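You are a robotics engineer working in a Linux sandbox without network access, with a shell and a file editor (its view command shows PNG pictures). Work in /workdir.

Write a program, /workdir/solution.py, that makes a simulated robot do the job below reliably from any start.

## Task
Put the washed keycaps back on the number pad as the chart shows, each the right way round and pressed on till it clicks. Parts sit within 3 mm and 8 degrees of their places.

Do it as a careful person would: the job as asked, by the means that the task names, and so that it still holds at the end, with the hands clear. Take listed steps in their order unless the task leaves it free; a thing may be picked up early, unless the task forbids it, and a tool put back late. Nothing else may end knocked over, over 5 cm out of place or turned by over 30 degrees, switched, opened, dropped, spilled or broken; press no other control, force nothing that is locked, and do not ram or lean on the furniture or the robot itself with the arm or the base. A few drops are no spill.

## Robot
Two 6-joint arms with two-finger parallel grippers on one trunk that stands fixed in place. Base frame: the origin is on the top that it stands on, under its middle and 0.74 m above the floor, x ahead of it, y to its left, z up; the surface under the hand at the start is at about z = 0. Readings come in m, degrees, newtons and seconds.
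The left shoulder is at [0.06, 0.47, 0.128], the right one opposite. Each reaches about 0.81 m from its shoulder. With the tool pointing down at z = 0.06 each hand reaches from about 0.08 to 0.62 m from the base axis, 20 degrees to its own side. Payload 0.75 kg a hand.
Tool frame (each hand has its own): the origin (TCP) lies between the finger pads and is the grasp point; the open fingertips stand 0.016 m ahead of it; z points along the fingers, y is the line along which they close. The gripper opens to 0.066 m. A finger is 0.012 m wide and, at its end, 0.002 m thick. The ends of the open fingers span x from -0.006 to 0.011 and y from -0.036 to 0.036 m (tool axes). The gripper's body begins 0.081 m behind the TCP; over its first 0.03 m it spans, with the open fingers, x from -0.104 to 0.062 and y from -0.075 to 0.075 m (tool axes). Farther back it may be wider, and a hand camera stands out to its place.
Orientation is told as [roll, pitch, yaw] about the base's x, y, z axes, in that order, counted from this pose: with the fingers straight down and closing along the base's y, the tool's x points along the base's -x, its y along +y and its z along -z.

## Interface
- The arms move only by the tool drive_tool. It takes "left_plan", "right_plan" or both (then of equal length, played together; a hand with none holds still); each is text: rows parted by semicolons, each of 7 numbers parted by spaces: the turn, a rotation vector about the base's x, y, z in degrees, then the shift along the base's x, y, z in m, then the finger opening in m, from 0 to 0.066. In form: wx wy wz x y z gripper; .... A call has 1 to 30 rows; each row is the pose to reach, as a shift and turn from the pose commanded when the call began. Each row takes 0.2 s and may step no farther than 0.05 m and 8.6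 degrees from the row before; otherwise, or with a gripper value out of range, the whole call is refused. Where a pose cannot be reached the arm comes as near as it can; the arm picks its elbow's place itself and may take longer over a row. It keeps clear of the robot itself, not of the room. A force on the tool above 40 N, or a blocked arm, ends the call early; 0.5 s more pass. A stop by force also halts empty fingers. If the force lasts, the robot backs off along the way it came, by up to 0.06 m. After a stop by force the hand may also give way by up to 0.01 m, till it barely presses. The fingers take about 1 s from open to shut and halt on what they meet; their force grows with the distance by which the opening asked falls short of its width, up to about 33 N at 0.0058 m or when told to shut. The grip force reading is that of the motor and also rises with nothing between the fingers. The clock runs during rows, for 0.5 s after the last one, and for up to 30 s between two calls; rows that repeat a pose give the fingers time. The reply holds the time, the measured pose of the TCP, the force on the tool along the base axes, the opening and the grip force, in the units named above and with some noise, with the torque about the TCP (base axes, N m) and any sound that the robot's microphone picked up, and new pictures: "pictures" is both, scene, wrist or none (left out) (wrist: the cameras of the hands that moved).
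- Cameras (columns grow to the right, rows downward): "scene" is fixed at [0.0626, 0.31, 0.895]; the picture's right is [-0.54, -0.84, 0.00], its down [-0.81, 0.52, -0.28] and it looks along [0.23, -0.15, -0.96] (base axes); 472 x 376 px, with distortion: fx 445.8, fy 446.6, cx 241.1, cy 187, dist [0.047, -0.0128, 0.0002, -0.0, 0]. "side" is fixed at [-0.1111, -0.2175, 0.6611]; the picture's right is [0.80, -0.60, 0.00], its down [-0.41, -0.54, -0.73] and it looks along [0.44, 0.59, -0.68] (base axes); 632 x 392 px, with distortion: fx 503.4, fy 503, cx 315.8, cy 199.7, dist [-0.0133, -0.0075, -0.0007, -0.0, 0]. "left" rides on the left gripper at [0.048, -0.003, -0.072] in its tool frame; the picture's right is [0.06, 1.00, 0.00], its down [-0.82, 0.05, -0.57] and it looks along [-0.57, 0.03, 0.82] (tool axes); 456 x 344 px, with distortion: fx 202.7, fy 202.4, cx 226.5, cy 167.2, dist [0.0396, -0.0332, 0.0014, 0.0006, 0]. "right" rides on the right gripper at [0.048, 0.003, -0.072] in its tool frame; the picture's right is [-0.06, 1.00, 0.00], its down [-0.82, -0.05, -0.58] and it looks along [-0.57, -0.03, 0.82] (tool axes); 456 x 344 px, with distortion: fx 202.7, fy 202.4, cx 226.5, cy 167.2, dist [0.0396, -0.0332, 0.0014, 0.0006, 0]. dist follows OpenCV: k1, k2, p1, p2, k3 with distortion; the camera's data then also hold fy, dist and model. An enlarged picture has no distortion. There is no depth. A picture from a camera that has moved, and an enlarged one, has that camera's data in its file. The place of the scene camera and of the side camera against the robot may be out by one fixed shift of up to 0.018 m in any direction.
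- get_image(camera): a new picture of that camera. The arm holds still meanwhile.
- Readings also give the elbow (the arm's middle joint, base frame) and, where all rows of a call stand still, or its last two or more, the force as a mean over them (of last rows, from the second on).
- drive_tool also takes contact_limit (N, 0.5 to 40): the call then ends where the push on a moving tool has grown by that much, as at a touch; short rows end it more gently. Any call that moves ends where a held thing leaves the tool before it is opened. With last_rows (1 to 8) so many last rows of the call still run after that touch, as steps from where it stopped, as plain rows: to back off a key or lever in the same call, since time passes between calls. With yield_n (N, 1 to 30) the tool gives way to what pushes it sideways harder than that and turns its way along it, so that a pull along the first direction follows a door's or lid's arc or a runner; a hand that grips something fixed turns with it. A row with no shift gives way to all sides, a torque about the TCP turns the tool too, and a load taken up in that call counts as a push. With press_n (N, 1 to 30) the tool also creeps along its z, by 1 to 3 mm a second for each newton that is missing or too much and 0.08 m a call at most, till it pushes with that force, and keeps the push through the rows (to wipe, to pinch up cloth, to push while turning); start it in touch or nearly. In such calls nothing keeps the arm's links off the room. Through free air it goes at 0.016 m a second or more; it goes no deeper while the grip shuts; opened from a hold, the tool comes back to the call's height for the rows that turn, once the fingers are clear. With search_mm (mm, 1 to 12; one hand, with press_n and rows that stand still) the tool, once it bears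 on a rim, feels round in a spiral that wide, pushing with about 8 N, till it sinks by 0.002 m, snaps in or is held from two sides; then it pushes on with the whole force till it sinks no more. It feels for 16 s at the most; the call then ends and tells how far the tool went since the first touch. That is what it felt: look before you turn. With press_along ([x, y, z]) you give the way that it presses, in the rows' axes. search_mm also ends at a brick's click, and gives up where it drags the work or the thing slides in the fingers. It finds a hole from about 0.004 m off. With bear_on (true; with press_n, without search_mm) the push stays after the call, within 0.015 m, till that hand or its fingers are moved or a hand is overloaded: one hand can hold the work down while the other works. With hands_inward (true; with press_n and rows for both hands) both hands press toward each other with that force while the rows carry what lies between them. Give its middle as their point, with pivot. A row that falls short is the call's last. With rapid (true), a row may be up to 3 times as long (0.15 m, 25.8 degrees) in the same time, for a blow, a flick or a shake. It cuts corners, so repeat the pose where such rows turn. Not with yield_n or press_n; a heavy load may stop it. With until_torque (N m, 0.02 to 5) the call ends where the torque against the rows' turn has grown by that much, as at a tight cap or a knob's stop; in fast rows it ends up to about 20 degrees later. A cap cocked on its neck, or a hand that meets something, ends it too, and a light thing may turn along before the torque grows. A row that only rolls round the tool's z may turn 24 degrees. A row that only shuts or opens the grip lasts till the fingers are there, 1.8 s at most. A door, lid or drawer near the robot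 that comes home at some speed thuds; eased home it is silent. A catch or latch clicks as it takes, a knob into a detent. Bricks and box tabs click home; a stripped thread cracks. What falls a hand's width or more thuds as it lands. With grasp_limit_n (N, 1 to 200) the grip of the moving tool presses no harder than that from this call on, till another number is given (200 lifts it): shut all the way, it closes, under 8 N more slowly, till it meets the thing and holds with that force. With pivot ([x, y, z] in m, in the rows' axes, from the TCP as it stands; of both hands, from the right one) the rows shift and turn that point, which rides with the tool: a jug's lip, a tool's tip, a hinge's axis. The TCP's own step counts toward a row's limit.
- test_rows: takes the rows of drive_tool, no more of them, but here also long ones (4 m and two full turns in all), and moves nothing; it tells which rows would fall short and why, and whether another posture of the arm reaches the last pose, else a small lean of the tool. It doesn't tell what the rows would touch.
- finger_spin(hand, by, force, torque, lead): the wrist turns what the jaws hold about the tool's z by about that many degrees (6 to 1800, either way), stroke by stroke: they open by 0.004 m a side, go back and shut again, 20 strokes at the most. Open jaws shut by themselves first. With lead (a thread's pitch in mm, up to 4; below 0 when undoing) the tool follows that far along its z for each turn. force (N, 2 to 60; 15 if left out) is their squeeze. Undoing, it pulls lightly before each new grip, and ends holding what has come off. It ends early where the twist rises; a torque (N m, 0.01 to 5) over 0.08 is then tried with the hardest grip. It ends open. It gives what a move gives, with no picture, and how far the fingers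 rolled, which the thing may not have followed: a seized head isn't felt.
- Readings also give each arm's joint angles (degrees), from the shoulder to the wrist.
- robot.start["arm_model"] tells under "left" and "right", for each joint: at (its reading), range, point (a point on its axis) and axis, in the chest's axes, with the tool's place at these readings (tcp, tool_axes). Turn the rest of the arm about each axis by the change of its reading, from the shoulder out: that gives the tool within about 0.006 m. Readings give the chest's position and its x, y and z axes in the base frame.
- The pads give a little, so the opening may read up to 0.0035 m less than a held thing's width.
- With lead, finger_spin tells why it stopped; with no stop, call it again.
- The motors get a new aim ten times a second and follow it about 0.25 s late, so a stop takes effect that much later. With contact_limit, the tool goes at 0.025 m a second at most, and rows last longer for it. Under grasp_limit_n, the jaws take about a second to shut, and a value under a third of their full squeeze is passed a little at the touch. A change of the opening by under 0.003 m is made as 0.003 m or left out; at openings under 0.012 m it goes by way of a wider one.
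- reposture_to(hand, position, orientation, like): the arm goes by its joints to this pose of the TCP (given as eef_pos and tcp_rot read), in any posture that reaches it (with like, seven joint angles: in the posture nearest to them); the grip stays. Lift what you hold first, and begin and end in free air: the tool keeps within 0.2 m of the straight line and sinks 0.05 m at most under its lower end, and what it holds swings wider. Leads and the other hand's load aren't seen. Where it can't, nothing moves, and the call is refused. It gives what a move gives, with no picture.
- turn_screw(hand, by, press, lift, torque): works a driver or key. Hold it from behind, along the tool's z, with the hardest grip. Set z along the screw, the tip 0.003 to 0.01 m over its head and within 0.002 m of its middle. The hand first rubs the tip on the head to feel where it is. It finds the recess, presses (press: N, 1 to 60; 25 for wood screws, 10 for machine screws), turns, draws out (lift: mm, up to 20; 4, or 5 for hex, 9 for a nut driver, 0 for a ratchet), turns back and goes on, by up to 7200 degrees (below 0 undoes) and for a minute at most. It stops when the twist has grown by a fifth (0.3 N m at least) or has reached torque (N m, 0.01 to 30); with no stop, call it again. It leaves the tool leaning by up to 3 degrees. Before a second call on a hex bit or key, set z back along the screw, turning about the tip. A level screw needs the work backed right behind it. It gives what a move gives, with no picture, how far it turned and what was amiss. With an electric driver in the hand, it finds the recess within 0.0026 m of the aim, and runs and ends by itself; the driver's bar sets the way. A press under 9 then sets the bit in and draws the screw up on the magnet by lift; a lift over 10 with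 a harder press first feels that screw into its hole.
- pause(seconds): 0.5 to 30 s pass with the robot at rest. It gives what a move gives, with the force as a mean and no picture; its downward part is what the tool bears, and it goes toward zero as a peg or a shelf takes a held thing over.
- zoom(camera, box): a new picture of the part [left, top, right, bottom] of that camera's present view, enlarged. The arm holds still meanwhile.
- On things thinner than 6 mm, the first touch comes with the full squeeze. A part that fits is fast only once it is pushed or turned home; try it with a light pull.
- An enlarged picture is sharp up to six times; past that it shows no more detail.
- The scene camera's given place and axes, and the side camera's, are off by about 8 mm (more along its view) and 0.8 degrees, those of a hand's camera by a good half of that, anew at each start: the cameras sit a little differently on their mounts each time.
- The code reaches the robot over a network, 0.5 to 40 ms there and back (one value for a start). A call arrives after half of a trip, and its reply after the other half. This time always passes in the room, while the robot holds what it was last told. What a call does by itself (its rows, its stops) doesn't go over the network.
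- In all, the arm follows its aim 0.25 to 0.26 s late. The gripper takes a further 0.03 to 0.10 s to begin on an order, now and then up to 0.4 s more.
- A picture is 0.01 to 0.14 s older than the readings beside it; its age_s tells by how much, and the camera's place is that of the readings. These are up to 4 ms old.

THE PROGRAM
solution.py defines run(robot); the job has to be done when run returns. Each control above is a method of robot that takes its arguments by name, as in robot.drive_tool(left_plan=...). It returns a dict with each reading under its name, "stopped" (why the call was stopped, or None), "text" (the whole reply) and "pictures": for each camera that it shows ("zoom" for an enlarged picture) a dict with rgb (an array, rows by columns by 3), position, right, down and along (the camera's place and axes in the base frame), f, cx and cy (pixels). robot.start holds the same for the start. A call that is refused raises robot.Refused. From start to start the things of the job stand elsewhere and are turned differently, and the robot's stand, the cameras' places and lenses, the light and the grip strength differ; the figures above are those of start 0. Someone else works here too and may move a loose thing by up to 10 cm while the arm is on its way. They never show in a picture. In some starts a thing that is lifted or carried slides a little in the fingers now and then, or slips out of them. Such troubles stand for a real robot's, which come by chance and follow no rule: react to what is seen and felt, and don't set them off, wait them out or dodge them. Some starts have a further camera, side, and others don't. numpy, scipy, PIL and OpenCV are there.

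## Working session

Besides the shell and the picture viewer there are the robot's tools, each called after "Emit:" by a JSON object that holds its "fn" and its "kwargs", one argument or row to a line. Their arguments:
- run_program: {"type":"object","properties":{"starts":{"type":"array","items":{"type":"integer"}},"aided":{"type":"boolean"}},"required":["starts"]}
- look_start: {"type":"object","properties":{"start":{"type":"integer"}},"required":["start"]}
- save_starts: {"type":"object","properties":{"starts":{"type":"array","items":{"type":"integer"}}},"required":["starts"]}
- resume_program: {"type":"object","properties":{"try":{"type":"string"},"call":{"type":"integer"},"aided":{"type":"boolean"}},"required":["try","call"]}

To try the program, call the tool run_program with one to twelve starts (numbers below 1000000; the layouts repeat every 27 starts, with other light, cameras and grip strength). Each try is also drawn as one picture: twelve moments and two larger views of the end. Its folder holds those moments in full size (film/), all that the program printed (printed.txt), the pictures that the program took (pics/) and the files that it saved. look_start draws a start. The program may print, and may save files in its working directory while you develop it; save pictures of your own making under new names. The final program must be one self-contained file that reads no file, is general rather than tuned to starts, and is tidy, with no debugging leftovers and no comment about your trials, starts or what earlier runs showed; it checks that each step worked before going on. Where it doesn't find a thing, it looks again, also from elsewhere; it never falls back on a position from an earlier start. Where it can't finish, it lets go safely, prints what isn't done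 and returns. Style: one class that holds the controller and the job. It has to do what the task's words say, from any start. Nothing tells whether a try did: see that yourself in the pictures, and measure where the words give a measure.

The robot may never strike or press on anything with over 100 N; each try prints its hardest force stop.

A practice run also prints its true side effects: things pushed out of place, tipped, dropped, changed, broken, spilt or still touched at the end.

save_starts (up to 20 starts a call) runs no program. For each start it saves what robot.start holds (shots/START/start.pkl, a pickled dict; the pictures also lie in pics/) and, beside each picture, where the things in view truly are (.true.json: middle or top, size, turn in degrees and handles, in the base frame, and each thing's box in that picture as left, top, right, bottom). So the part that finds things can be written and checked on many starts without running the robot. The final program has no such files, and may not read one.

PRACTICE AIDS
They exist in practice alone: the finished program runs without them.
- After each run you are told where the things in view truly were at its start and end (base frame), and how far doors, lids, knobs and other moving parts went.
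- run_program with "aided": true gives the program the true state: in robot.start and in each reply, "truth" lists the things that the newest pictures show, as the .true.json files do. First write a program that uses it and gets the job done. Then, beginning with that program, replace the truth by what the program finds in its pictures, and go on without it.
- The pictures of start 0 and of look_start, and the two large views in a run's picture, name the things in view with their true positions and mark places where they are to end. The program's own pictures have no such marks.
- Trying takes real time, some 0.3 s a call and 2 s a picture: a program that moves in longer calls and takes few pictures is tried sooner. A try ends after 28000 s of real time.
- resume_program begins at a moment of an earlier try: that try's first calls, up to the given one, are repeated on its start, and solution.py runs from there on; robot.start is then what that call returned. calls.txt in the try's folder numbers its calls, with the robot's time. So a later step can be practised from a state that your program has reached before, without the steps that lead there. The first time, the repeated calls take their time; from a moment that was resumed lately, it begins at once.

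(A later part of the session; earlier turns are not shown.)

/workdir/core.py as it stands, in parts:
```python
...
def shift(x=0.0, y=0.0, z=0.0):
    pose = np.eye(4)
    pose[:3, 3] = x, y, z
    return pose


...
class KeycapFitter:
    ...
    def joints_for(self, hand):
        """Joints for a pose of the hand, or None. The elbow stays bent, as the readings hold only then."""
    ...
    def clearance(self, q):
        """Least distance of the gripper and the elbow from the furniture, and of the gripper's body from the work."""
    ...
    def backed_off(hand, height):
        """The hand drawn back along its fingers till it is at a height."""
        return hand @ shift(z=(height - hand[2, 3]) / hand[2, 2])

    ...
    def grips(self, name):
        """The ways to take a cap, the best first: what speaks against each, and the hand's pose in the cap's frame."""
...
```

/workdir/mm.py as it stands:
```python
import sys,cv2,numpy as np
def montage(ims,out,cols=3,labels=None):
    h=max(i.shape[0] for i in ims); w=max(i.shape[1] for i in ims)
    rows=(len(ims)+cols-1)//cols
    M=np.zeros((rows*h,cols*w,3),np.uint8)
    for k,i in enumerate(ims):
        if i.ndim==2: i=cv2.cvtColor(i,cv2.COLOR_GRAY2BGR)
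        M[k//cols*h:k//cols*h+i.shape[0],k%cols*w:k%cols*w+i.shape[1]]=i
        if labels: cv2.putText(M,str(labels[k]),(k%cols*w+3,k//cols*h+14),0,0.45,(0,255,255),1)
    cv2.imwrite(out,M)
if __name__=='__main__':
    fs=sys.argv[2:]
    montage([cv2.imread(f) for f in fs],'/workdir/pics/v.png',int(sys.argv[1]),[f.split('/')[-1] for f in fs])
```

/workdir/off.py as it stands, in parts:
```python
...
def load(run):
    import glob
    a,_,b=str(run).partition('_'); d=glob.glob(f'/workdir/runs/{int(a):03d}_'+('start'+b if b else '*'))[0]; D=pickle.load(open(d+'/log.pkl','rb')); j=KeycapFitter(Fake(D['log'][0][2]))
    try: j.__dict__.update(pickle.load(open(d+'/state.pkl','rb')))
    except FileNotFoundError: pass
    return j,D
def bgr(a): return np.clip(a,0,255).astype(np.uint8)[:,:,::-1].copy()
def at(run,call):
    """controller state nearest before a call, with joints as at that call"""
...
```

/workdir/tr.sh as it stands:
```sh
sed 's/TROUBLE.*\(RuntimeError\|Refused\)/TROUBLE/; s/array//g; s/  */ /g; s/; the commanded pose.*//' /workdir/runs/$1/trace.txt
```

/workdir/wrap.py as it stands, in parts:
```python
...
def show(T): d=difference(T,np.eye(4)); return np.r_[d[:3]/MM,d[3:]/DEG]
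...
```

```bash
cd /workdir && sh tr.sh 024_start7 | grep -v picked | cut -c1-120 | awk '{k=$3" "$4; if(k!=p)print; p=k}'
```

```text
#9 101s num 0.0168 9.4 F 4.3 [ 45. 339. 4.] [-0.8 -0. 2.1] 1
#13 108s num held (([-0.8, -0.3, -7.8, -0.1, 30.3, 0.6]), 1) pad [249.66 249.54 -89.81]
#16 117s num 0.0168 10.3 F -0.9 [177. 136. 59.] [-2. 0.1 1.9] 2
#29 136s num 0.0172 10.0 F 1.4 [208. 122. 1.] [-1.3 1.4 4.7] 1
#34 145s num held (([ -0. , 0.1, -10.6, -0.2, -0. , 0.1]), -2) pad [249.66 249.54 -89.81]
#37 154s num 0.0172 10.2 F -0.4 [206. 120. 60.] [-0.6 0.3 4.9] 2
#50 172s slash 0.0168 9.4 F 7.4 [230. 341. 3.] [0.2 0.3 2.9] 0
#54 176s slash held (([ -0.4, -0.2, -7.9, 0.3, -19.9, 0. ]), -1) pad [249.66 249.54 -89.81]
#57 183s slash 0.0168 9.2 F 0.0 [124. 170. 62.] [-2. 1.3 2.3] 1
#70 201s star 0.0172 10.1 F 5.2 [317. 157. 2.] [-0.2 1.6 4.5] 0
#74 206s star held (([ -1.9, -0.2, -10.3, -0.2, 0. , -0. ]), 2) pad [249.66 249.54 -89.81]
#77 215s star 0.0172 10.0 F -0.5 [324. 145. 59.] [-2.2 -0.3 4.3] 1
#91 234s minus 0.0172 9.9 F 6.1 [ 47. 241. 1.] [-0.5 1.2 4.9] 1
#95 241s minus held (([-0.3, -0.3, -9.9, -0.2, 10. , 0. ]), -1) pad [249.66 249.54 -89.81]
#97 244s minus 0.0172 9.6 F -0.3 [192. 147. 60.] [-0.7 0.4 5.3] 1
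#110 264s seven 0.0172 9.8 F 2.9 [ 76. 175. 1.] [-1.8 0.8 4.7] 1
#114 272s seven 0.0162 9.4 F -2.0 [278. 280. 78.] [-0.7 0.4 2.3] 4
#115 272s seven held (([-1.7, -0.9, -5.8, -0.1, 10. , -1. ]), 1) pad [249.66 249.54 -89.81]
#117 276s seven 0.0162 9.8 F 0.1 [252. 103. 60.] [-1.4 1.2 2.4] 5
 #118 277.7 stopped in row 6 (left hand): the held thing left the tool; the commanded p {}
#118 278s seven 0.0 15.1 F 1.6 [252. 95. 20.] [ 1.9 6.9 -13.7] 0
#118 278s seven stopped in row 6 (left hand): the held thing left the tool
#119 280s seven 0.0 15.2 F -1.8 [254. 100. 58.] [ 0.5 2.4 -52. ] 0
#127 290s eight 0.0172 9.5 F 3.8 [163. 281. 2.] [0.9 0.7 3.9] 0
#131 297s eight held (([-1.9, -0.1, -9.2, 0.5, 20.1, -1.1]), 0) pad [249.66 249.54 -89.81]
#133 302s eight 0.0172 9.4 F 0.7 [273. 105. 61.] [0.4 1.3 3.9] 1
#135 305s eight 0.0178 11.4 F 13.8 [246. 94. 10.] [-0.2 1.3 7.3] 14
#136 306s eight 0.0175 11.0 F 17.7 [247. 92. 9.] [-0.6 0.8 7.9] 18
```

```bash
cd /workdir && cat > d2.py <<'E'
from off import *
j,D=at('21_7',318)
for k in (310,317,318,319):
    f,a,x=D['log'][k]; print(k,a['left_plan'].split(';')[0],[l for l in x['text'].split('\n') if not l.startswith(('left_','right_','chest','time','left joints'))])
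print(j.sag/DEG,j.band/DEG,j.clearance(j.q),j.errors[6:9])
ims=[];lab=[]
for s in(5,6,7):
    for i,S in enumerate(pickle.load(open(f'runs/021_start{s}/sets.pkl','rb'))):
        print(s,i,len(S['views']))
        for v in S['views'][:2]: ims.append(bgr(v.rgb)); lab.append(f'{s} {i}')
montage([cv2.resize(i,None,fx=.8,fy=.8,interpolation=cv2.INTER_AREA) for i in ims],'pics/v.png',4,lab)
E
python3 d2.py
```

```text
310 -1.45360 -0.05293 12.88658 -0.00860 -0.01184 -0.00379 0.02600 ['every row is in reach']
317 -0.13964 0.05171 0.01203 0.00014 -0.00052 -0.00160 0.02600 []
318 -0.13975 0.04938 0.04468 0.00019 -0.00043 -0.00119 0.02600 ["left hand out of reach, approached as far as the arm can: row 2 (row 2: the arm would meet the robot's body; short by 0.004 m and 0.0 degrees)"]
319 -1.99868 -0.60817 0.26201 0.00223 -0.00505 0.00948 0.02600 ["left hand out of reach, approached as far as the arm can: row 1 (row 1: the arm would meet the robot's body; short by 0.009 m and 2.0 degrees)"]
[-0.48 -0.59 -0.31  0.01  0.03 -0.73] [0.26 0.44 0.34 0.12 0.4  0.21] 0.006719603584057668 [ 0. -0. -0.]
5 0 4
5 1 5
5 2 4
6 0 5
6 1 5
6 2 5
7 0 4
```

View /workdir/pics/v.png

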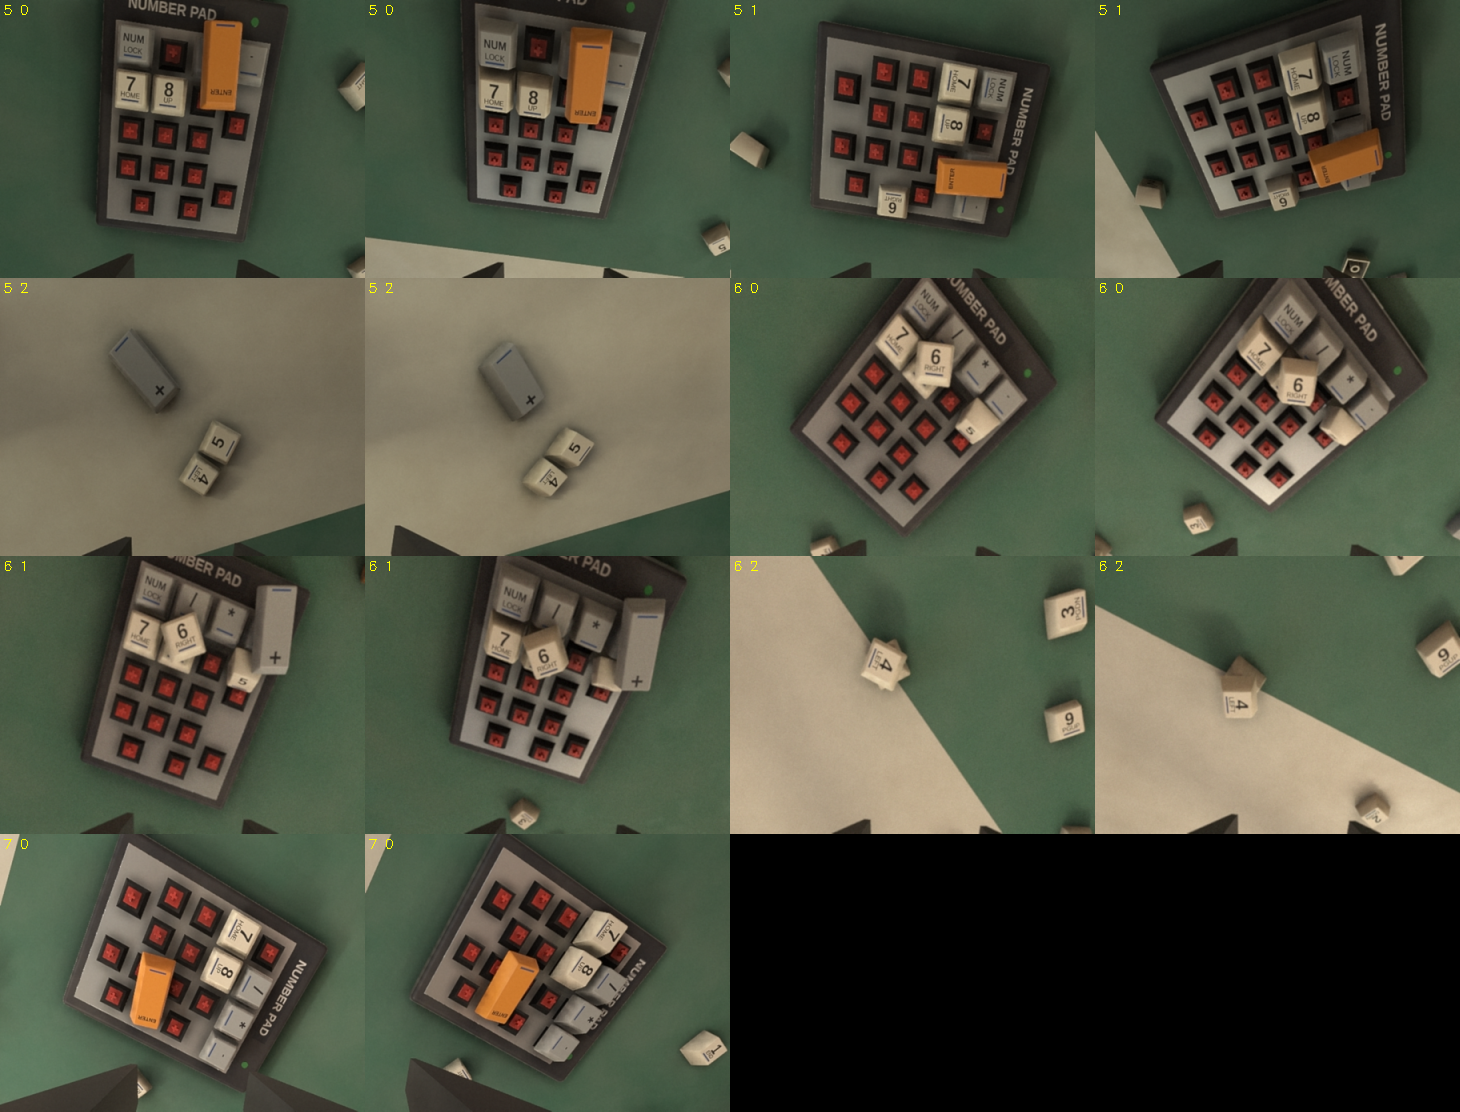

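```bash
cd /workdir && cat > d2.py <<'E'
from off import *
import re
j,D=at('20_0',91)
G=j.grips('num'); print(j.sag/DEG,j.arm.limits.T/DEG,j.errors[:6]/DEG)
for i,(c,g) in enumerate(G):
    h=j.loose['num']@g; print('%.1f'%c,show(g@DOWN)[3:].round(),(j.joints_for(h)/DEG).round(),(j.joints_for(j.backed_off(h,.06))/DEG).round(),j.joints_for(h@shift(z=.006)) is None)
for k in range(92,108,2): print(k,re.sub(r'(, \d+)+','..',D['log'][k][2]['text'])[27:140])
E
python3 d2.py
```

```text
[ 0.18 -0.89  1.1  -0.56 -0.83  0.13] [[-175. -104.    2. -175. -105. -175.]
 [ 175.   70.  178.  175.  126.  175.]] [-0.04 -0.11 -0.18  0.78 -0.63  1.2 ]
5.2 [ 0. 30.  0.] [100.  -2. 144.  -6.  69.  -8.] [101.  -6. 135.  -5.  82.  -8.] False
8.1 [ 0. 40.  0.] [101.   7. 139.  -7.  75.  -6.] [102.   4. 128.  -6.  89.  -7.] False
10.7 [-31. -31. -86.] [  54.   -2.  149.   22.   70. -162.] [  48.   -6.  139.   17.   84. -161.] False
20.0 [-31.  31.  86.] [ 53.   0. 149.  21.  69.  17.] [ 48.  -4. 138.  17.  84.  19.] False
92  row 27.. (row 27: the arm would meet the robot's body; short by 0.003 m and 0.0 degrees; no clear posture reache
94  row 27.. (row 27: the arm would meet the robot's body; short by 0.007 m and 0.0 degrees; no clear posture reache
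96  row 30 (row 30: the arm would meet the robot's body; short by 0.006 m and 0.0 degrees; no clear posture reaches 
98  row 28 (row 28: the arm would meet the robot's body; short by 0.007 m and 0.0 degrees; no clear posture reaches 
100  row 15.. (row 15: the arm would meet the robot's body; short by 0.008 m and 2.0 degrees; no clear posture reache
102  row 21.. (row 21: the arm would meet the robot's body; short by 0.005 m and 1.0 degrees; no clear posture reache
104  row 15.. (row 15: the arm would meet the robot's body; short by 0.007 m and 1.0 degrees; no clear posture reache
106  row 21.. (row 21: the arm would meet the robot's body; short by 0.005 m and 1.0 degrees; no clear posture reache
```

```bash
cd /workdir && ls && wc -l src/*.py && cat src/00_head.py src/01_const.py && head -c 1500 src/02_legends.py
```

```text
__pycache__
a1.py
a10.py
a11.py
a12.py
a2.py
a3.py
a4.py
a5.py
a6.py
a7.py
a8.py
a9.py
at1.pkl
at1.py
at2.py
at3.py
at4.py
at5.py
atlas.npy
build.sh
cal1.pkl
core.py
d1.py
d2.py
d3.py
dev.py
drop.py
ds1.pkl
ds1.py
ev1.py
ev2.py
exp.py
full.py
lag.pkl
lag.py
layouts.pkl
ls_.py
mm.py
mont.py
off.py
pics
recal.py
rep5.pkl
rep6.pkl
rep7.pkl
runs
shots
solution.py
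src
start0
stiff.py
tr.sh
tracer.py
vv.py
wrap.py
   50 src/00_head.py
   14 src/01_const.py
   39 src/02_legends.py
  111 src/10_geom.py
  216 src/20_arm.py
  195 src/30_look.py
  132 src/40_caps.py
  285 src/50_job.py
    4 src/99_tail.py
 1046 total
"""Puts the keycaps back on the number pad, with the left arm and its hand camera.

The arm first calibrates itself on the pad's switches. Each cap is then found by its blue bar, read by its legend,
picked up, measured in the fingers, set on its stem, pressed home and checked. Lengths are in m, angles in rad, and a
pose is a 4 x 4 matrix in the base frame. A cap's frame lies in the middle of its top face and the pad's on the table
under the middle of its keys, both with x to the right and y to the back. The hand's frame has the tool's axes and
lies between the very ends of the fingers.
"""
import base64
import itertools
import zlib
from types import SimpleNamespace

import cv2
import numpy as np
from numpy.linalg import inv, norm
from scipy.optimize import least_squares
from scipy.spatial.transform import Rotation

MM = 0.001
DEG = np.pi / 180

# The chart: column and row of each key's middle, and its width and depth, all in key pitches.
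CHART = {
    'num': (0, 0, 1, 1), 'slash': (1, 0, 1, 1), 'star': (2, 0, 1, 1), 'minus': (3, 0, 1, 1),
    'seven': (0, 1, 1, 1), 'eight': (1, 1, 1, 1), 'nine': (2, 1, 1, 1), 'plus': (3, 1.5, 1, 2),
    'four': (0, 2, 1, 1), 'five': (1, 2, 1, 1), 'six': (2, 2, 1, 1),
    'one': (0, 3, 1, 1), 'two': (1, 3, 1, 1), 'three': (2, 3, 1, 1), 'enter': (3, 3.5, 1, 2),
    'zero': (0.5, 4, 2, 1), 'dot': (2, 4, 1, 1),
}
PITCH = 19.05 * MM
CAP_WIDTH = 18 * MM
CAP_HEIGHT = 11.8 * MM
SLIDER_WIDTH = 7.4 * MM     # the red square under a switch's stem
SLIDER_Z = 21.7 * MM
STEM_Z = 25.3 * MM
RIM_Z = 38.3 * MM           # top of a cap that stands on its stem beside the socket
SEAT_Z = 34.4 * MM          # top of a cap that is home
SITES = {name: np.array([(col - 1.5) * PITCH, (2 - row) * PITCH, 0]) for name, (col, row, _, _) in CHART.items()}
EXTRA = {name: (np.array(key[2:]) - 1) * PITCH for name, key in CHART.items()}    # size beyond that of a small cap
RED_OUTLINE = np.array(
    [[a * SLIDER_WIDTH / 2, b * SLIDER_WIDTH / 2, SLIDER_Z] for a in (-1, 1) for b in (-1, 1)]
    + [[a * u * MM, b * v * MM, STEM_Z] for a in (-1, 1) for b in (-1, 1) for u, v in ((2, 0.6), (0.6, 2))])
LEVEL, PARALLEL, ANY_WAY = (0, 1, 5), (0, 1, 2, 5), range(6)      # the axes along and about which a cap is free
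PLANAR = np.array([1, 1j, 0])

JOINTS = [0, 1, 3, 4, 5, 6]     # of the seven readings, those that are real joints
HOME = np.array([0, -4, 99, 0, 85, 0]) * DEG
DOWN = np.diag([-1.0, 1, -1, 1])
FINGER_END = 10 * MM            # width of the edge in which a finger ends
TRAVEL_Z = 0.06                 # fingertips this high carry a cap over everything on the mat
PAD_VIEW_Z = 0.078              # from this height the camera sees a switch and its neighbours past the held cap
GRIP_DEPTH = 4.2 * MM           # of the fingertips under a cap's top: shallow enough to fit between its neighbours
STIFFNESS = np.array([400, 400, 400, 100, 100, 100])    # of the joints, roughly (N m / rad)
CHART_LEAN = 27 * DEG
# Edges of the gripper in the tool frame: x, half width in y, z (mm).
GRIPPER_OUTLINE = [(11, 20, 10), (-6, 20, 10), (22, 32, -30), (-22, 32, -30), (28, 45, -65), (-30, 45, -65),
                   (62, 18, -58), (62, 18, -90), (25, 75, -81), (-25, 75, -81), (25, 75, -115), (-25, 75, -115),
                   (-104, 32, -85), (-125, 32, -125), (40, 40, -150), (-60, 40, -150), (40, 45, -220), (-40, 45, -220)]
# Views of the pad: the hand's swing, tilt and roll (degrees), the pad's bearing in the picture, and its distance.
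CALIBRATION_VIEWS = [(0, -15, 0, 0, 0.2), (-50, 18, 10, 0.3, 0.17), (-100, -12, -14, 0, 0.25), (-150, 15, 0, -0.35, 0.18),
                     (-140, -15, 12, 0.2, 0.19), (-80, 0, 18, 0, 0.17), (-20, 22, -12, -0.4, 0.28), (20, 0, 0, 0, 0.16),
                     (60, -15, 15, 0.4, 0.24), (110, 20, -10, 0, 0.17), (155, -10, 0, 0.35, 0.2), (140, 15, 15, 0, 0.27),
                     (80, 0, -20, -0.2, 0.18), (10, 22, 8, 0, 0.18)]

BAR_LENGTH = 8.52 * MM
BAR_WIDTH = 0.72 * MM
BAR_AHEAD = 5.19 * MM           # from the middle of a small cap to that of its blue bar
LEGEND_STEP = 0.25 * MM
# The legends in the chart's order: 42 rows by 48 columns each, six shades of ink, zipped.
LEGENDS = """
eNrtXYmWo7gORZL5/19+aPFGIFxlKj39puzTXZVQNyBv2uVs22r/9UYs7L+ZtuM19TdHM8hxlRuey17YfhfaZC+GF3/j76jsu3T8fryjM353/O53OuP1Add4
sTczvhR9wBW+6DUqChjxB5Tv8PaHCX/g9M9XeJEidPyX+f50jIBc4vXJxz+xEel4fYhc4fXm9vwTXikKktlH3PEx2i94G2N7zvEBOu6qBCuebDbl1N9NH2Cf
O5A6HHa/iqcZL/YspZRsNR14e7nZwuo/2oKbf5O2+S/jq9W+sOOpbf2230V8+uwHz3hfk8cUH3xAdCr91bFwSP+LzNPFjo/rfCy4eKV4eoE3fOH6scLt0fwC
r/j4tR20lLamdO1tGbyI8IbRQ8pL+Jb+rfaX/JUCb8bnGD3WTXw8u46nv7InnT9g06RzQmyf2/orn8o2of/ZFdtYBAaXi1XwpvEkUJ5bFVwJfEngqYQg/RJ+
lrdYd+X3dPfLq8HI5+92N4X/cnf/ttWwf3nxl1R3jZMvbWe11eAdLK8q4cOOT+3IDN7MZGNAkA6mRhIbQ2RIQ1Fevrf/hOFrA/Ck5pqDBeRC5Hh0BpT97wmJ
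p+QIwx8IYcoFpOiw4pWbk8AE+bwuHr3aaqutttpqf7glvT/qv88ofKY0JUy87oVbbbXVVlsNZJxyaoSYmrBF+3V8o5/ViE/5HdXtmHCbGmm4l8Ot7CQ1kqMm
cXvJdZY/6SwnO0upzu7J22cHJzv2fxc52YW809fIT+OTS9mUPf5hNth+NlWyJtpwPHDULz28zMUDxsY1qcQ1iWDyJZ6GMLStIEsQKdfhdNEMF6esMFkGh/68
xCsRRfHU8JoMoOyx0jPh9YLMeA3rKxuNu13SP9Kjb4T4nv5TfzXH5QC/xY/jqT5Edvx5PC/nyx2+xJY+dZFD8IuFvA0H6k2WKoMLwqEp5982SbF7AhMiAzhg
5B985Lqdd2JscZCLENvN4gexDongLltAtugw3f2gUBoCEph/XlJ4v33M7zM9Tj4f88sFnl+GNaZRTUJUplF2IWL+Bf8wwVl6/J7D+nlaEFIjRxFF4sz2TWxg
fEFolmbseZQDucClbzh0OBLIyAXNI0XSJJkJoccI4YDnbbsQdT+HF90zCXoK0l+e6QG2O/e0Oki5LV2+gzPW5PtqtwoxLN6H/Zhl/5CSLjl2EuKCQXYVQpdQ
M2PgyYTI35EnZ+XLR3iE/xeG+X
```

```bash
cd /workdir && cat src/10_geom.py src/20_arm.py
```

```text
def shift(x=0.0, y=0.0, z=0.0):
    pose = np.eye(4)
    pose[:3, 3] = x, y, z
    return pose


def turn(x=0.0, y=0.0, z=0.0):
    pose = np.eye(4)
    pose[:3, :3] = cv2.Rodrigues(np.array([x, y, z], float))[0]
    return pose


def motion(six):
    """A pose from a shift and a rotation vector."""
    return shift(*six[:3]) @ turn(*six[3:])


def flat(x, y, yaw, z=0.0):
    return shift(x, y, z) @ turn(z=yaw)


def yaw_of(pose):
    return np.arctan2(pose[1, 0], pose[0, 0])


def difference(goal, pose):
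    """Shift and rotation vector, in base axes, that take a pose to the goal."""
    return np.r_[goal[:3, 3] - pose[:3, 3], Rotation.from_matrix(goal[:3, :3] @ pose[:3, :3].T).as_rotvec()]


def carry(pose, points):
    return np.asarray(points, float) @ pose[:3, :3].T + pose[:3, 3]


def box_distance(points, top, half):
    """Least distance of points from a block, given by its top face's pose and half sizes."""
    beyond = carry(inv(top), points)
    beyond[:, :2] = np.abs(beyond[:, :2]) - half
    return np.min(norm(np.maximum(beyond, 0), axis=1) + np.minimum(beyond.max(1), 0))


def project(view, points, camera=None):
    """Pixels at which a view shows points; camera stands in for the view's own pose."""
    seen = carry(inv(view.camera if camera is None else camera), points)
    return seen[..., :2] / np.maximum(seen[..., 2:], 1e-3) * view.f + view.centre


def on_level(view, pixels, z):
    """Points at height z that a view shows at these pixels."""
    pixels = np.atleast_2d(pixels)
    rays = np.c_[(pixels - view.centre) / view.f, np.ones(len(pixels))] @ view.camera[:3, :3].T
    return view.camera[:3, 3] + rays * (z - view.camera[2, 3]) / np.minimum(rays[:, 2:], -1e-3)


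def relative(view, frame):
    """The view with its camera's pose told in another frame."""
    return SimpleNamespace(**{**vars(view), 'camera': inv(frame) @ view.camera})


def rectify(view, image, plane, size, step, fill=0):
    """The image as seen square on to a plane: size (columns, rows) samples round its origin, y upward."""
    grid = np.array([[step, 0, -step * (size[0] - 1) / 2], [0, -step, step * (size[1] - 1) / 2], [0, 0, 0], [0, 0, 1]])
    lens = np.array([[view.f, 0, view.centre[0], 0], [0, view.f, view.centre[1], 0], [0, 0, 1, 0]])
    return cv2.warpPerspective(image, lens @ inv(view.camera) @ plane @ grid, tuple(size),
                               flags=cv2.INTER_LINEAR | cv2.WARP_INVERSE_MAP, borderValue=fill)


def blur(image, sigma):
    return cv2.GaussianBlur(image, (0, 0), sigma, borderType=cv2.BORDER_REFLECT)


def unit(image):
    """The pixels as a vector, such that the product of two is their correlation."""
    values = image.ravel() - image.mean()
    return values / (norm(values) + 1e-9)


TIPS = shift(3.5 * MM, 0, 15.6 * MM)       # the hand's frame in the tool's
PAD_TOP, PAD_HALF = shift(y=6 * MM, z=16 * MM), np.array([47, 62]) * MM
KEYS_HALF = np.array([2, 2.5]) * PITCH


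class KeycapFitter:
    """The controller and the job. A step that cannot be done raises RuntimeError."""

    def __init__(self, robot):
        self.robot = robot
        self.reply = robot.start
        self.arms = {side: self.read_arm_model(side) for side in ('left', 'right')}
        self.arm = self.arms['left']
        self.lens = robot.start['pictures']['left']
        axes = np.column_stack([self.lens[key] for key in ('right', 'down', 'along')])
        camera = motion(np.r_[self.lens['position'], Rotation.from_matrix(axes).as_rotvec()])
        self.mount = inv(self.read_tool('left')) @ camera
        self.errors = np.zeros(21)          # joint zeros, base pose, bias of the read orientation, camera pose
        self.q = self.read_joints()         # where the joints are
        self.aim = self.q.copy()            # where they were last told to be
        self.sag = np.zeros(6)              # aim - q in the middle of each joint's friction band
        self.band = np.full(6, 0.5 * DEG)   # half the width of that band
        self.opening = 0.066
        self.chart_x = 0.41                 # the bench counts as free up to these bounds, which yield to what is found
        self.wall_y = 0.555
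        self.neighbour_y = 0.03
        self.faces = self.draw_faces()
        self.pad = np.eye(4)
        self.loose = {}                     # pose of each cap that lies on the table
        self.seated = set()
        self.held = None                    # pose, in the hand, of the cap that it holds
        self.clicked = False

    # ------------------------------------------------------------------ arm model

    def read_arm_model(self, side):
        model = self.robot.start['arm_model'][side]
        chest = np.array(self.robot.start['chest position'])
        axes = np.array(model['axis'])[JOINTS]
        rotation = Rotation.from_matrix(np.transpose(model['tool_axes'])).as_rotvec()
        return SimpleNamespace(zero=np.array(model['at'])[JOINTS] * DEG, limits=np.array(model['range'])[JOINTS] * DEG,
                               points=np.array(model['point'])[JOINTS] + chest, axes=axes / norm(axes, axis=1)[:, None],
                               tool=motion(np.r_[model['tcp'] + chest, rotation]))

    def read_tool(self, side):
        rotation = Rotation.from_euler('xyz', self.reply[side + '_tcp_rot'], degrees=True).as_rotvec()
        return motion(np.r_[self.reply[side + '_eef_pos'], rotation]) @ DOWN

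    def read_joints(self):
        """The joints, worked out from the tool's reading, which is finer than their own."""
        coarse = np.array(self.reply['left_joint angles'])[JOINTS] * DEG
        fine = self.solve(self.tool, self.read_tool('left'), coarse)
        return coarse if fine is None else fine

    def links(self, q, side='left'):
        """How far each link has moved from its place in the arm model."""
        arm, moved = self.arms[side], [np.eye(4)]
        for point, axis, angle in zip(arm.points, arm.axes, q - arm.zero):
            swing = turn(*axis * angle)
            swing[:3, 3] = point - swing[:3, :3] @ point
            moved.append(moved[-1] @ swing)
        return np.array(moved[1:])

    def tool(self, q, side='left'):
        """The tool's pose as the robot reads it."""
        return self.links(q, side)[-1] @ self.arms[side].tool

    def true_tool(self, q, errors):
        pose = motion(errors[6:12]) @ self.tool(q + errors[:6])
        pose[:3, :3] = turn(*errors[12:15])[:3, :3] @ pose[:3, :3]
        return pose

    def hand(self, q=None):
        return self.true_tool(self.q if q is None else q, self.errors) @ TIPS

    def camera(self, q, errors=None):
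        errors = self.errors if errors is None else errors
        return self.true_tool(q, errors) @ self.mount @ motion(errors[15:])

    def jacobian(self, q, point):
        links = self.links(q)
        axes = np.einsum('nij,nj->ni', links[:, :3, :3], self.arm.axes)
        points = np.einsum('nij,nj->ni', links[:, :3, :3], self.arm.points) + links[:, :3, 3]
        return np.vstack([np.cross(axes, point - points).T, axes.T])

    def solve(self, model, goal, q):
        """Joints near q at which model(joints) is the goal, or None."""
        for _ in range(25):
            pose = model(q)
            miss = difference(goal, pose)
            if np.abs(miss).max() < 1e-5:
                return q
            jacobian = self.jacobian(q, pose[:3, 3])
            step = np.linalg.solve(jacobian.T @ jacobian + 1e-6 * np.eye(6), jacobian.T @ miss)
            q = q + step * min(1, 0.5 / np.abs(step).max())
        return None

    def joints_for(self, hand):
        """Joints for a pose of the hand, or None. The elbow stays bent, as the readings hold only then."""
        reach = hand[:3, 3] - 0.2 * hand[:3, 2] - self.arm.points[1]
        if norm(reach) > 0.6:
            return None
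        q = np.array([np.arctan2(reach[1], reach[0]) * self.arm.axes[0, 2], 0, 1.7, 0, 1.44, 0])
        guess = self.hand(q)
        left = inv(guess) @ hand
        roll_sign = np.sign(self.jacobian(q, guess[:3, 3])[3:, 5] @ guess[:3, 2])
        q[5] = roll_sign * np.arctan2(left[1, 0] - left[0, 1], left[0, 0] + left[1, 1])
        q = self.solve(self.hand, hand, q)
        if q is None:
            return None
        q[5] = (q[5] + np.pi) % (2 * np.pi) - np.pi
        inside = np.all(q > self.arm.limits[:, 0] + 5 * DEG) and np.all(q < self.arm.limits[:, 1] - 5 * DEG)
        return q if inside and q[2] > 30 * DEG and q[4] > 15 * DEG else None

    def clearance(self, q):
        """Least distance of the gripper and the elbow from the furniture, and of the gripper's body from the work."""
        outline = np.array([[x, y, z] for x, half, z in GRIPPER_OUTLINE for y in (-half, 0, half)]) * MM
        points = carry(self.true_tool(q, self.errors), outline)
        (x, y, z), body = points.T, points[outline[:, 2] < 0]
        shoulder = self.arm.points[1] + self.errors[6:9]
        elbow_y = shoulder[1] + (0.3 * np.sin(q[1]) - 0.025) * np.sin(q[0] * self.arm.axes[0, 2])
        return min(np.min((self.chart_x - x) * np.cos(CHART_LEAN) + z * np.sin(CHART_LEAN)),
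                   self.wall_y - max(y.max(), elbow_y + 0.045 * abs(np.cos(q[0]))),
                   np.min(np.hypot(np.maximum(x, 0), y) - np.where(z < 0.08, 0.048, 0.036)),
                   np.min(np.maximum(y - self.neighbour_y, z - 0.07)),
                   np.min(np.hypot(x - shoulder[0], y - shoulder[1]) - np.where(z < 0.02, 0.105, 0.07)),
                   body[:, 2].min() - CAP_HEIGHT, box_distance(body, self.pad @ shift(z=SEAT_Z), KEYS_HALF))

    # ------------------------------------------------------------------ motion

    @staticmethod
    def plan_text(start, poses, opening):
        """Rows for the robot. Their turns run on past 180 degrees without a jump."""
        rows = [difference(pose, start) for pose in poses]
        for before, row in zip(rows, rows[1:]):
            if norm(row[3:] - before[3:]) > np.pi:
                row[3:] *= 1 - 2 * np.pi / norm(row[3:])
        return '; '.join(' '.join(f'{v:.5f}' for v in (*row[3:] / DEG, *row[:3], opening)) for row in rows)

    def send(self, aims):
        """Plays joint aims, one a row."""
        for rows in np.array_split(aims, (len(aims) + 21) // 22):
            plan = self.plan_text(self.tool(self.aim), map(self.tool, rows), self.opening)
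            self.reply = self.robot.drive_tool(left_plan=plan)
            self.q, self.aim = self.read_joints(), rows[-1]
            self.clicked |= any(sound in self.reply.get('heard', '') for sound in ('snap', 'click'))
            if self.reply['stopped'] or 'out of reach' in self.reply['text']:
                self.aim = self.q.copy()
                raise RuntimeError(self.reply['stopped'] or 'a pose was out of reach')

    def rows_through(self, corners, stride, side='left'):
        """Joint aims along straight lines between the corners, which start and end gently."""
        rows = []
        for a, b in zip(corners, corners[1:]):
            poses = [self.tool(a + (b - a) * s, side) for s in np.linspace(0, 1, 9)]
            steps = np.array([difference(*pair) for pair in zip(poses[1:], poses)])
            length = 8 * max(norm(steps[:, :3], axis=1).max() / stride, norm(steps[:, 3:], axis=1).max() / (8 * DEG))
            speeds = np.r_[0.5, np.ones(int(length)), 0.5, 0.15]
            rows += [a + (b - a) * s for s in np.cumsum(speeds) / speeds.sum()]
        return rows

    def glide(self, path, stride=0.03):
        """Moves the joints through a path, each aimed as far beyond its goal as its friction holds it back."""
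        corners, before, lead = [], self.q, self.aim - self.q - self.sag
        for goal in path:
            moving = np.abs(goal - before) > 0.3 * DEG
            lead = np.where(moving, np.sign(goal - before) * self.band, np.clip(lead, -self.band, self.band))
            corners = (corners or [before + self.sag + lead]) + [goal + self.sag + lead]
            before = goal
        rows = self.rows_through(corners, stride)
        self.send(corners[:1] + rows + rows[-1:])
        self.sag = np.clip(self.sag + goal - self.q, -3 * DEG, 3 * DEG)

    def move_to(self, hand, stride=0.015):
        """Takes the hand straight to a pose nearby."""
        q = self.solve(self.hand, hand, self.q)
        if q is None:
            raise RuntimeError('a pose is out of reach')
        self.glide([q], stride)

    def nudge(self, change, rows=2):
        """Shifts the joints' aims a little and lets the arm come to rest."""
        self.send([self.aim + change * share for share in np.r_[np.arange(1, rows + 1) / rows, 1]])

    def lower(self, goal, gap, gain=0.6):
        """One step of a descent, to a gap above the goal. The joints stick and jump, so only part of a miss is made up."""
        hand = self.hand()
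        miss = difference(shift(z=gap) @ goal, hand) * [gain, gain, 1, gain, gain, gain]
        self.nudge(np.linalg.solve(self.jacobian(self.q + self.errors[:6], hand[:3, 3] - self.errors[6:9]), miss),
                   2 + int(norm(miss[:3]) / (5 * MM)))
        return self.hand()[:3, 3] - goal[:3, 3]

    def reachable(self, path):
        """Whether the robot itself lets the arm go through a path."""
        corners = [self.aim] + [q + self.sag for q in path]
        rows = [a + (b - a) * s for a, b in zip(corners, corners[1:]) for s in np.linspace(0, 1, 30 // len(path) + 1)[1:]]
        plan = self.plan_text(self.tool(self.aim), map(self.tool, rows), self.opening)
        return 'fall short' not in self.robot.test_rows(left_plan=plan)['text']

    def route(self, goal, onward):
        """A free path to the joints: straight, or by way of the open middle of the bench. None if there is none."""
        def over_bench(q, azimuth=None):
            return np.array([np.clip(q[0], 25 * DEG, 65 * DEG) if azimuth is None else azimuth,
                             -2 * DEG, 113 * DEG, 0, 69 * DEG, q[5]])

        low = min(self.hand()[2, 3], self.hand(goal)[2, 3], TRAVEL_Z) - 4 * MM
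        tight = min(self.clearance(self.q), self.clearance(goal), 15 * MM) - 3 * MM
        here, there = over_bench(self.q), over_bench(goal)
        for path in ([goal], [(here + there) / 2, goal], [here, there, goal],
                     [over_bench(self.q, 45 * DEG), over_bench(goal, 45 * DEG), goal]):
            samples = [a + (b - a) * s for a, b in zip([self.q] + path, path) for s in np.linspace(0, 1, 16)]
            room = min(self.clearance(q) for q in samples)
            if room >= tight and min(self.hand(q)[2, 3] for q in samples) >= low and self.reachable(path + onward):
                return path
        return None

    def travel(self, goal, onward=()):
        path = self.route(goal, list(onward))
        if path is not None:
            self.glide(path)
        return path is not None

    def set_opening(self, opening, rows=2):
        self.opening = opening
        self.send([self.aim] * rows)

    def park_right_arm(self):
        """Swings the right arm over to its own side if it stands over the mat."""
        here = self.arms['right'].zero
        if self.reply['right_eef_pos'][1] < -0.35:
            return
        raised = np.array([here[0], 0, 85 * DEG, 0, 95 * DEG, here[5]])
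        rows = self.rows_through([here, raised, raised * [0, 1, 1, 1, 1, 0]], 0.04, 'right')
        for first in range(0, len(rows), 30):
            poses = [self.tool(q, 'right') for q in [here] + rows[first:first + 30]]
            self.reply = self.robot.drive_tool(right_plan=self.plan_text(poses[0], poses[1:], 0.066))
            here = rows[first:first + 30][-1]
        if self.reply['right_eef_pos'][1] > -0.3:
            raise RuntimeError('the right arm did not get out of the way')

    def measure_friction(self):
        """Rocks all joints to and fro to find the band within which each stays where it is."""
        middle, lags = self.aim, []
        for sign in (1, -1):
            rows = self.rows_through([self.aim, middle + sign * 4 * DEG * np.array([1, 1, -1, 1, 1, 1])], 0.01)
            self.send(rows + rows[-1:])
            lags.append(self.aim - self.q)
        self.sag, self.band = (lags[0] + lags[1]) / 2, np.abs(lags[0] - lags[1]) / 2
```

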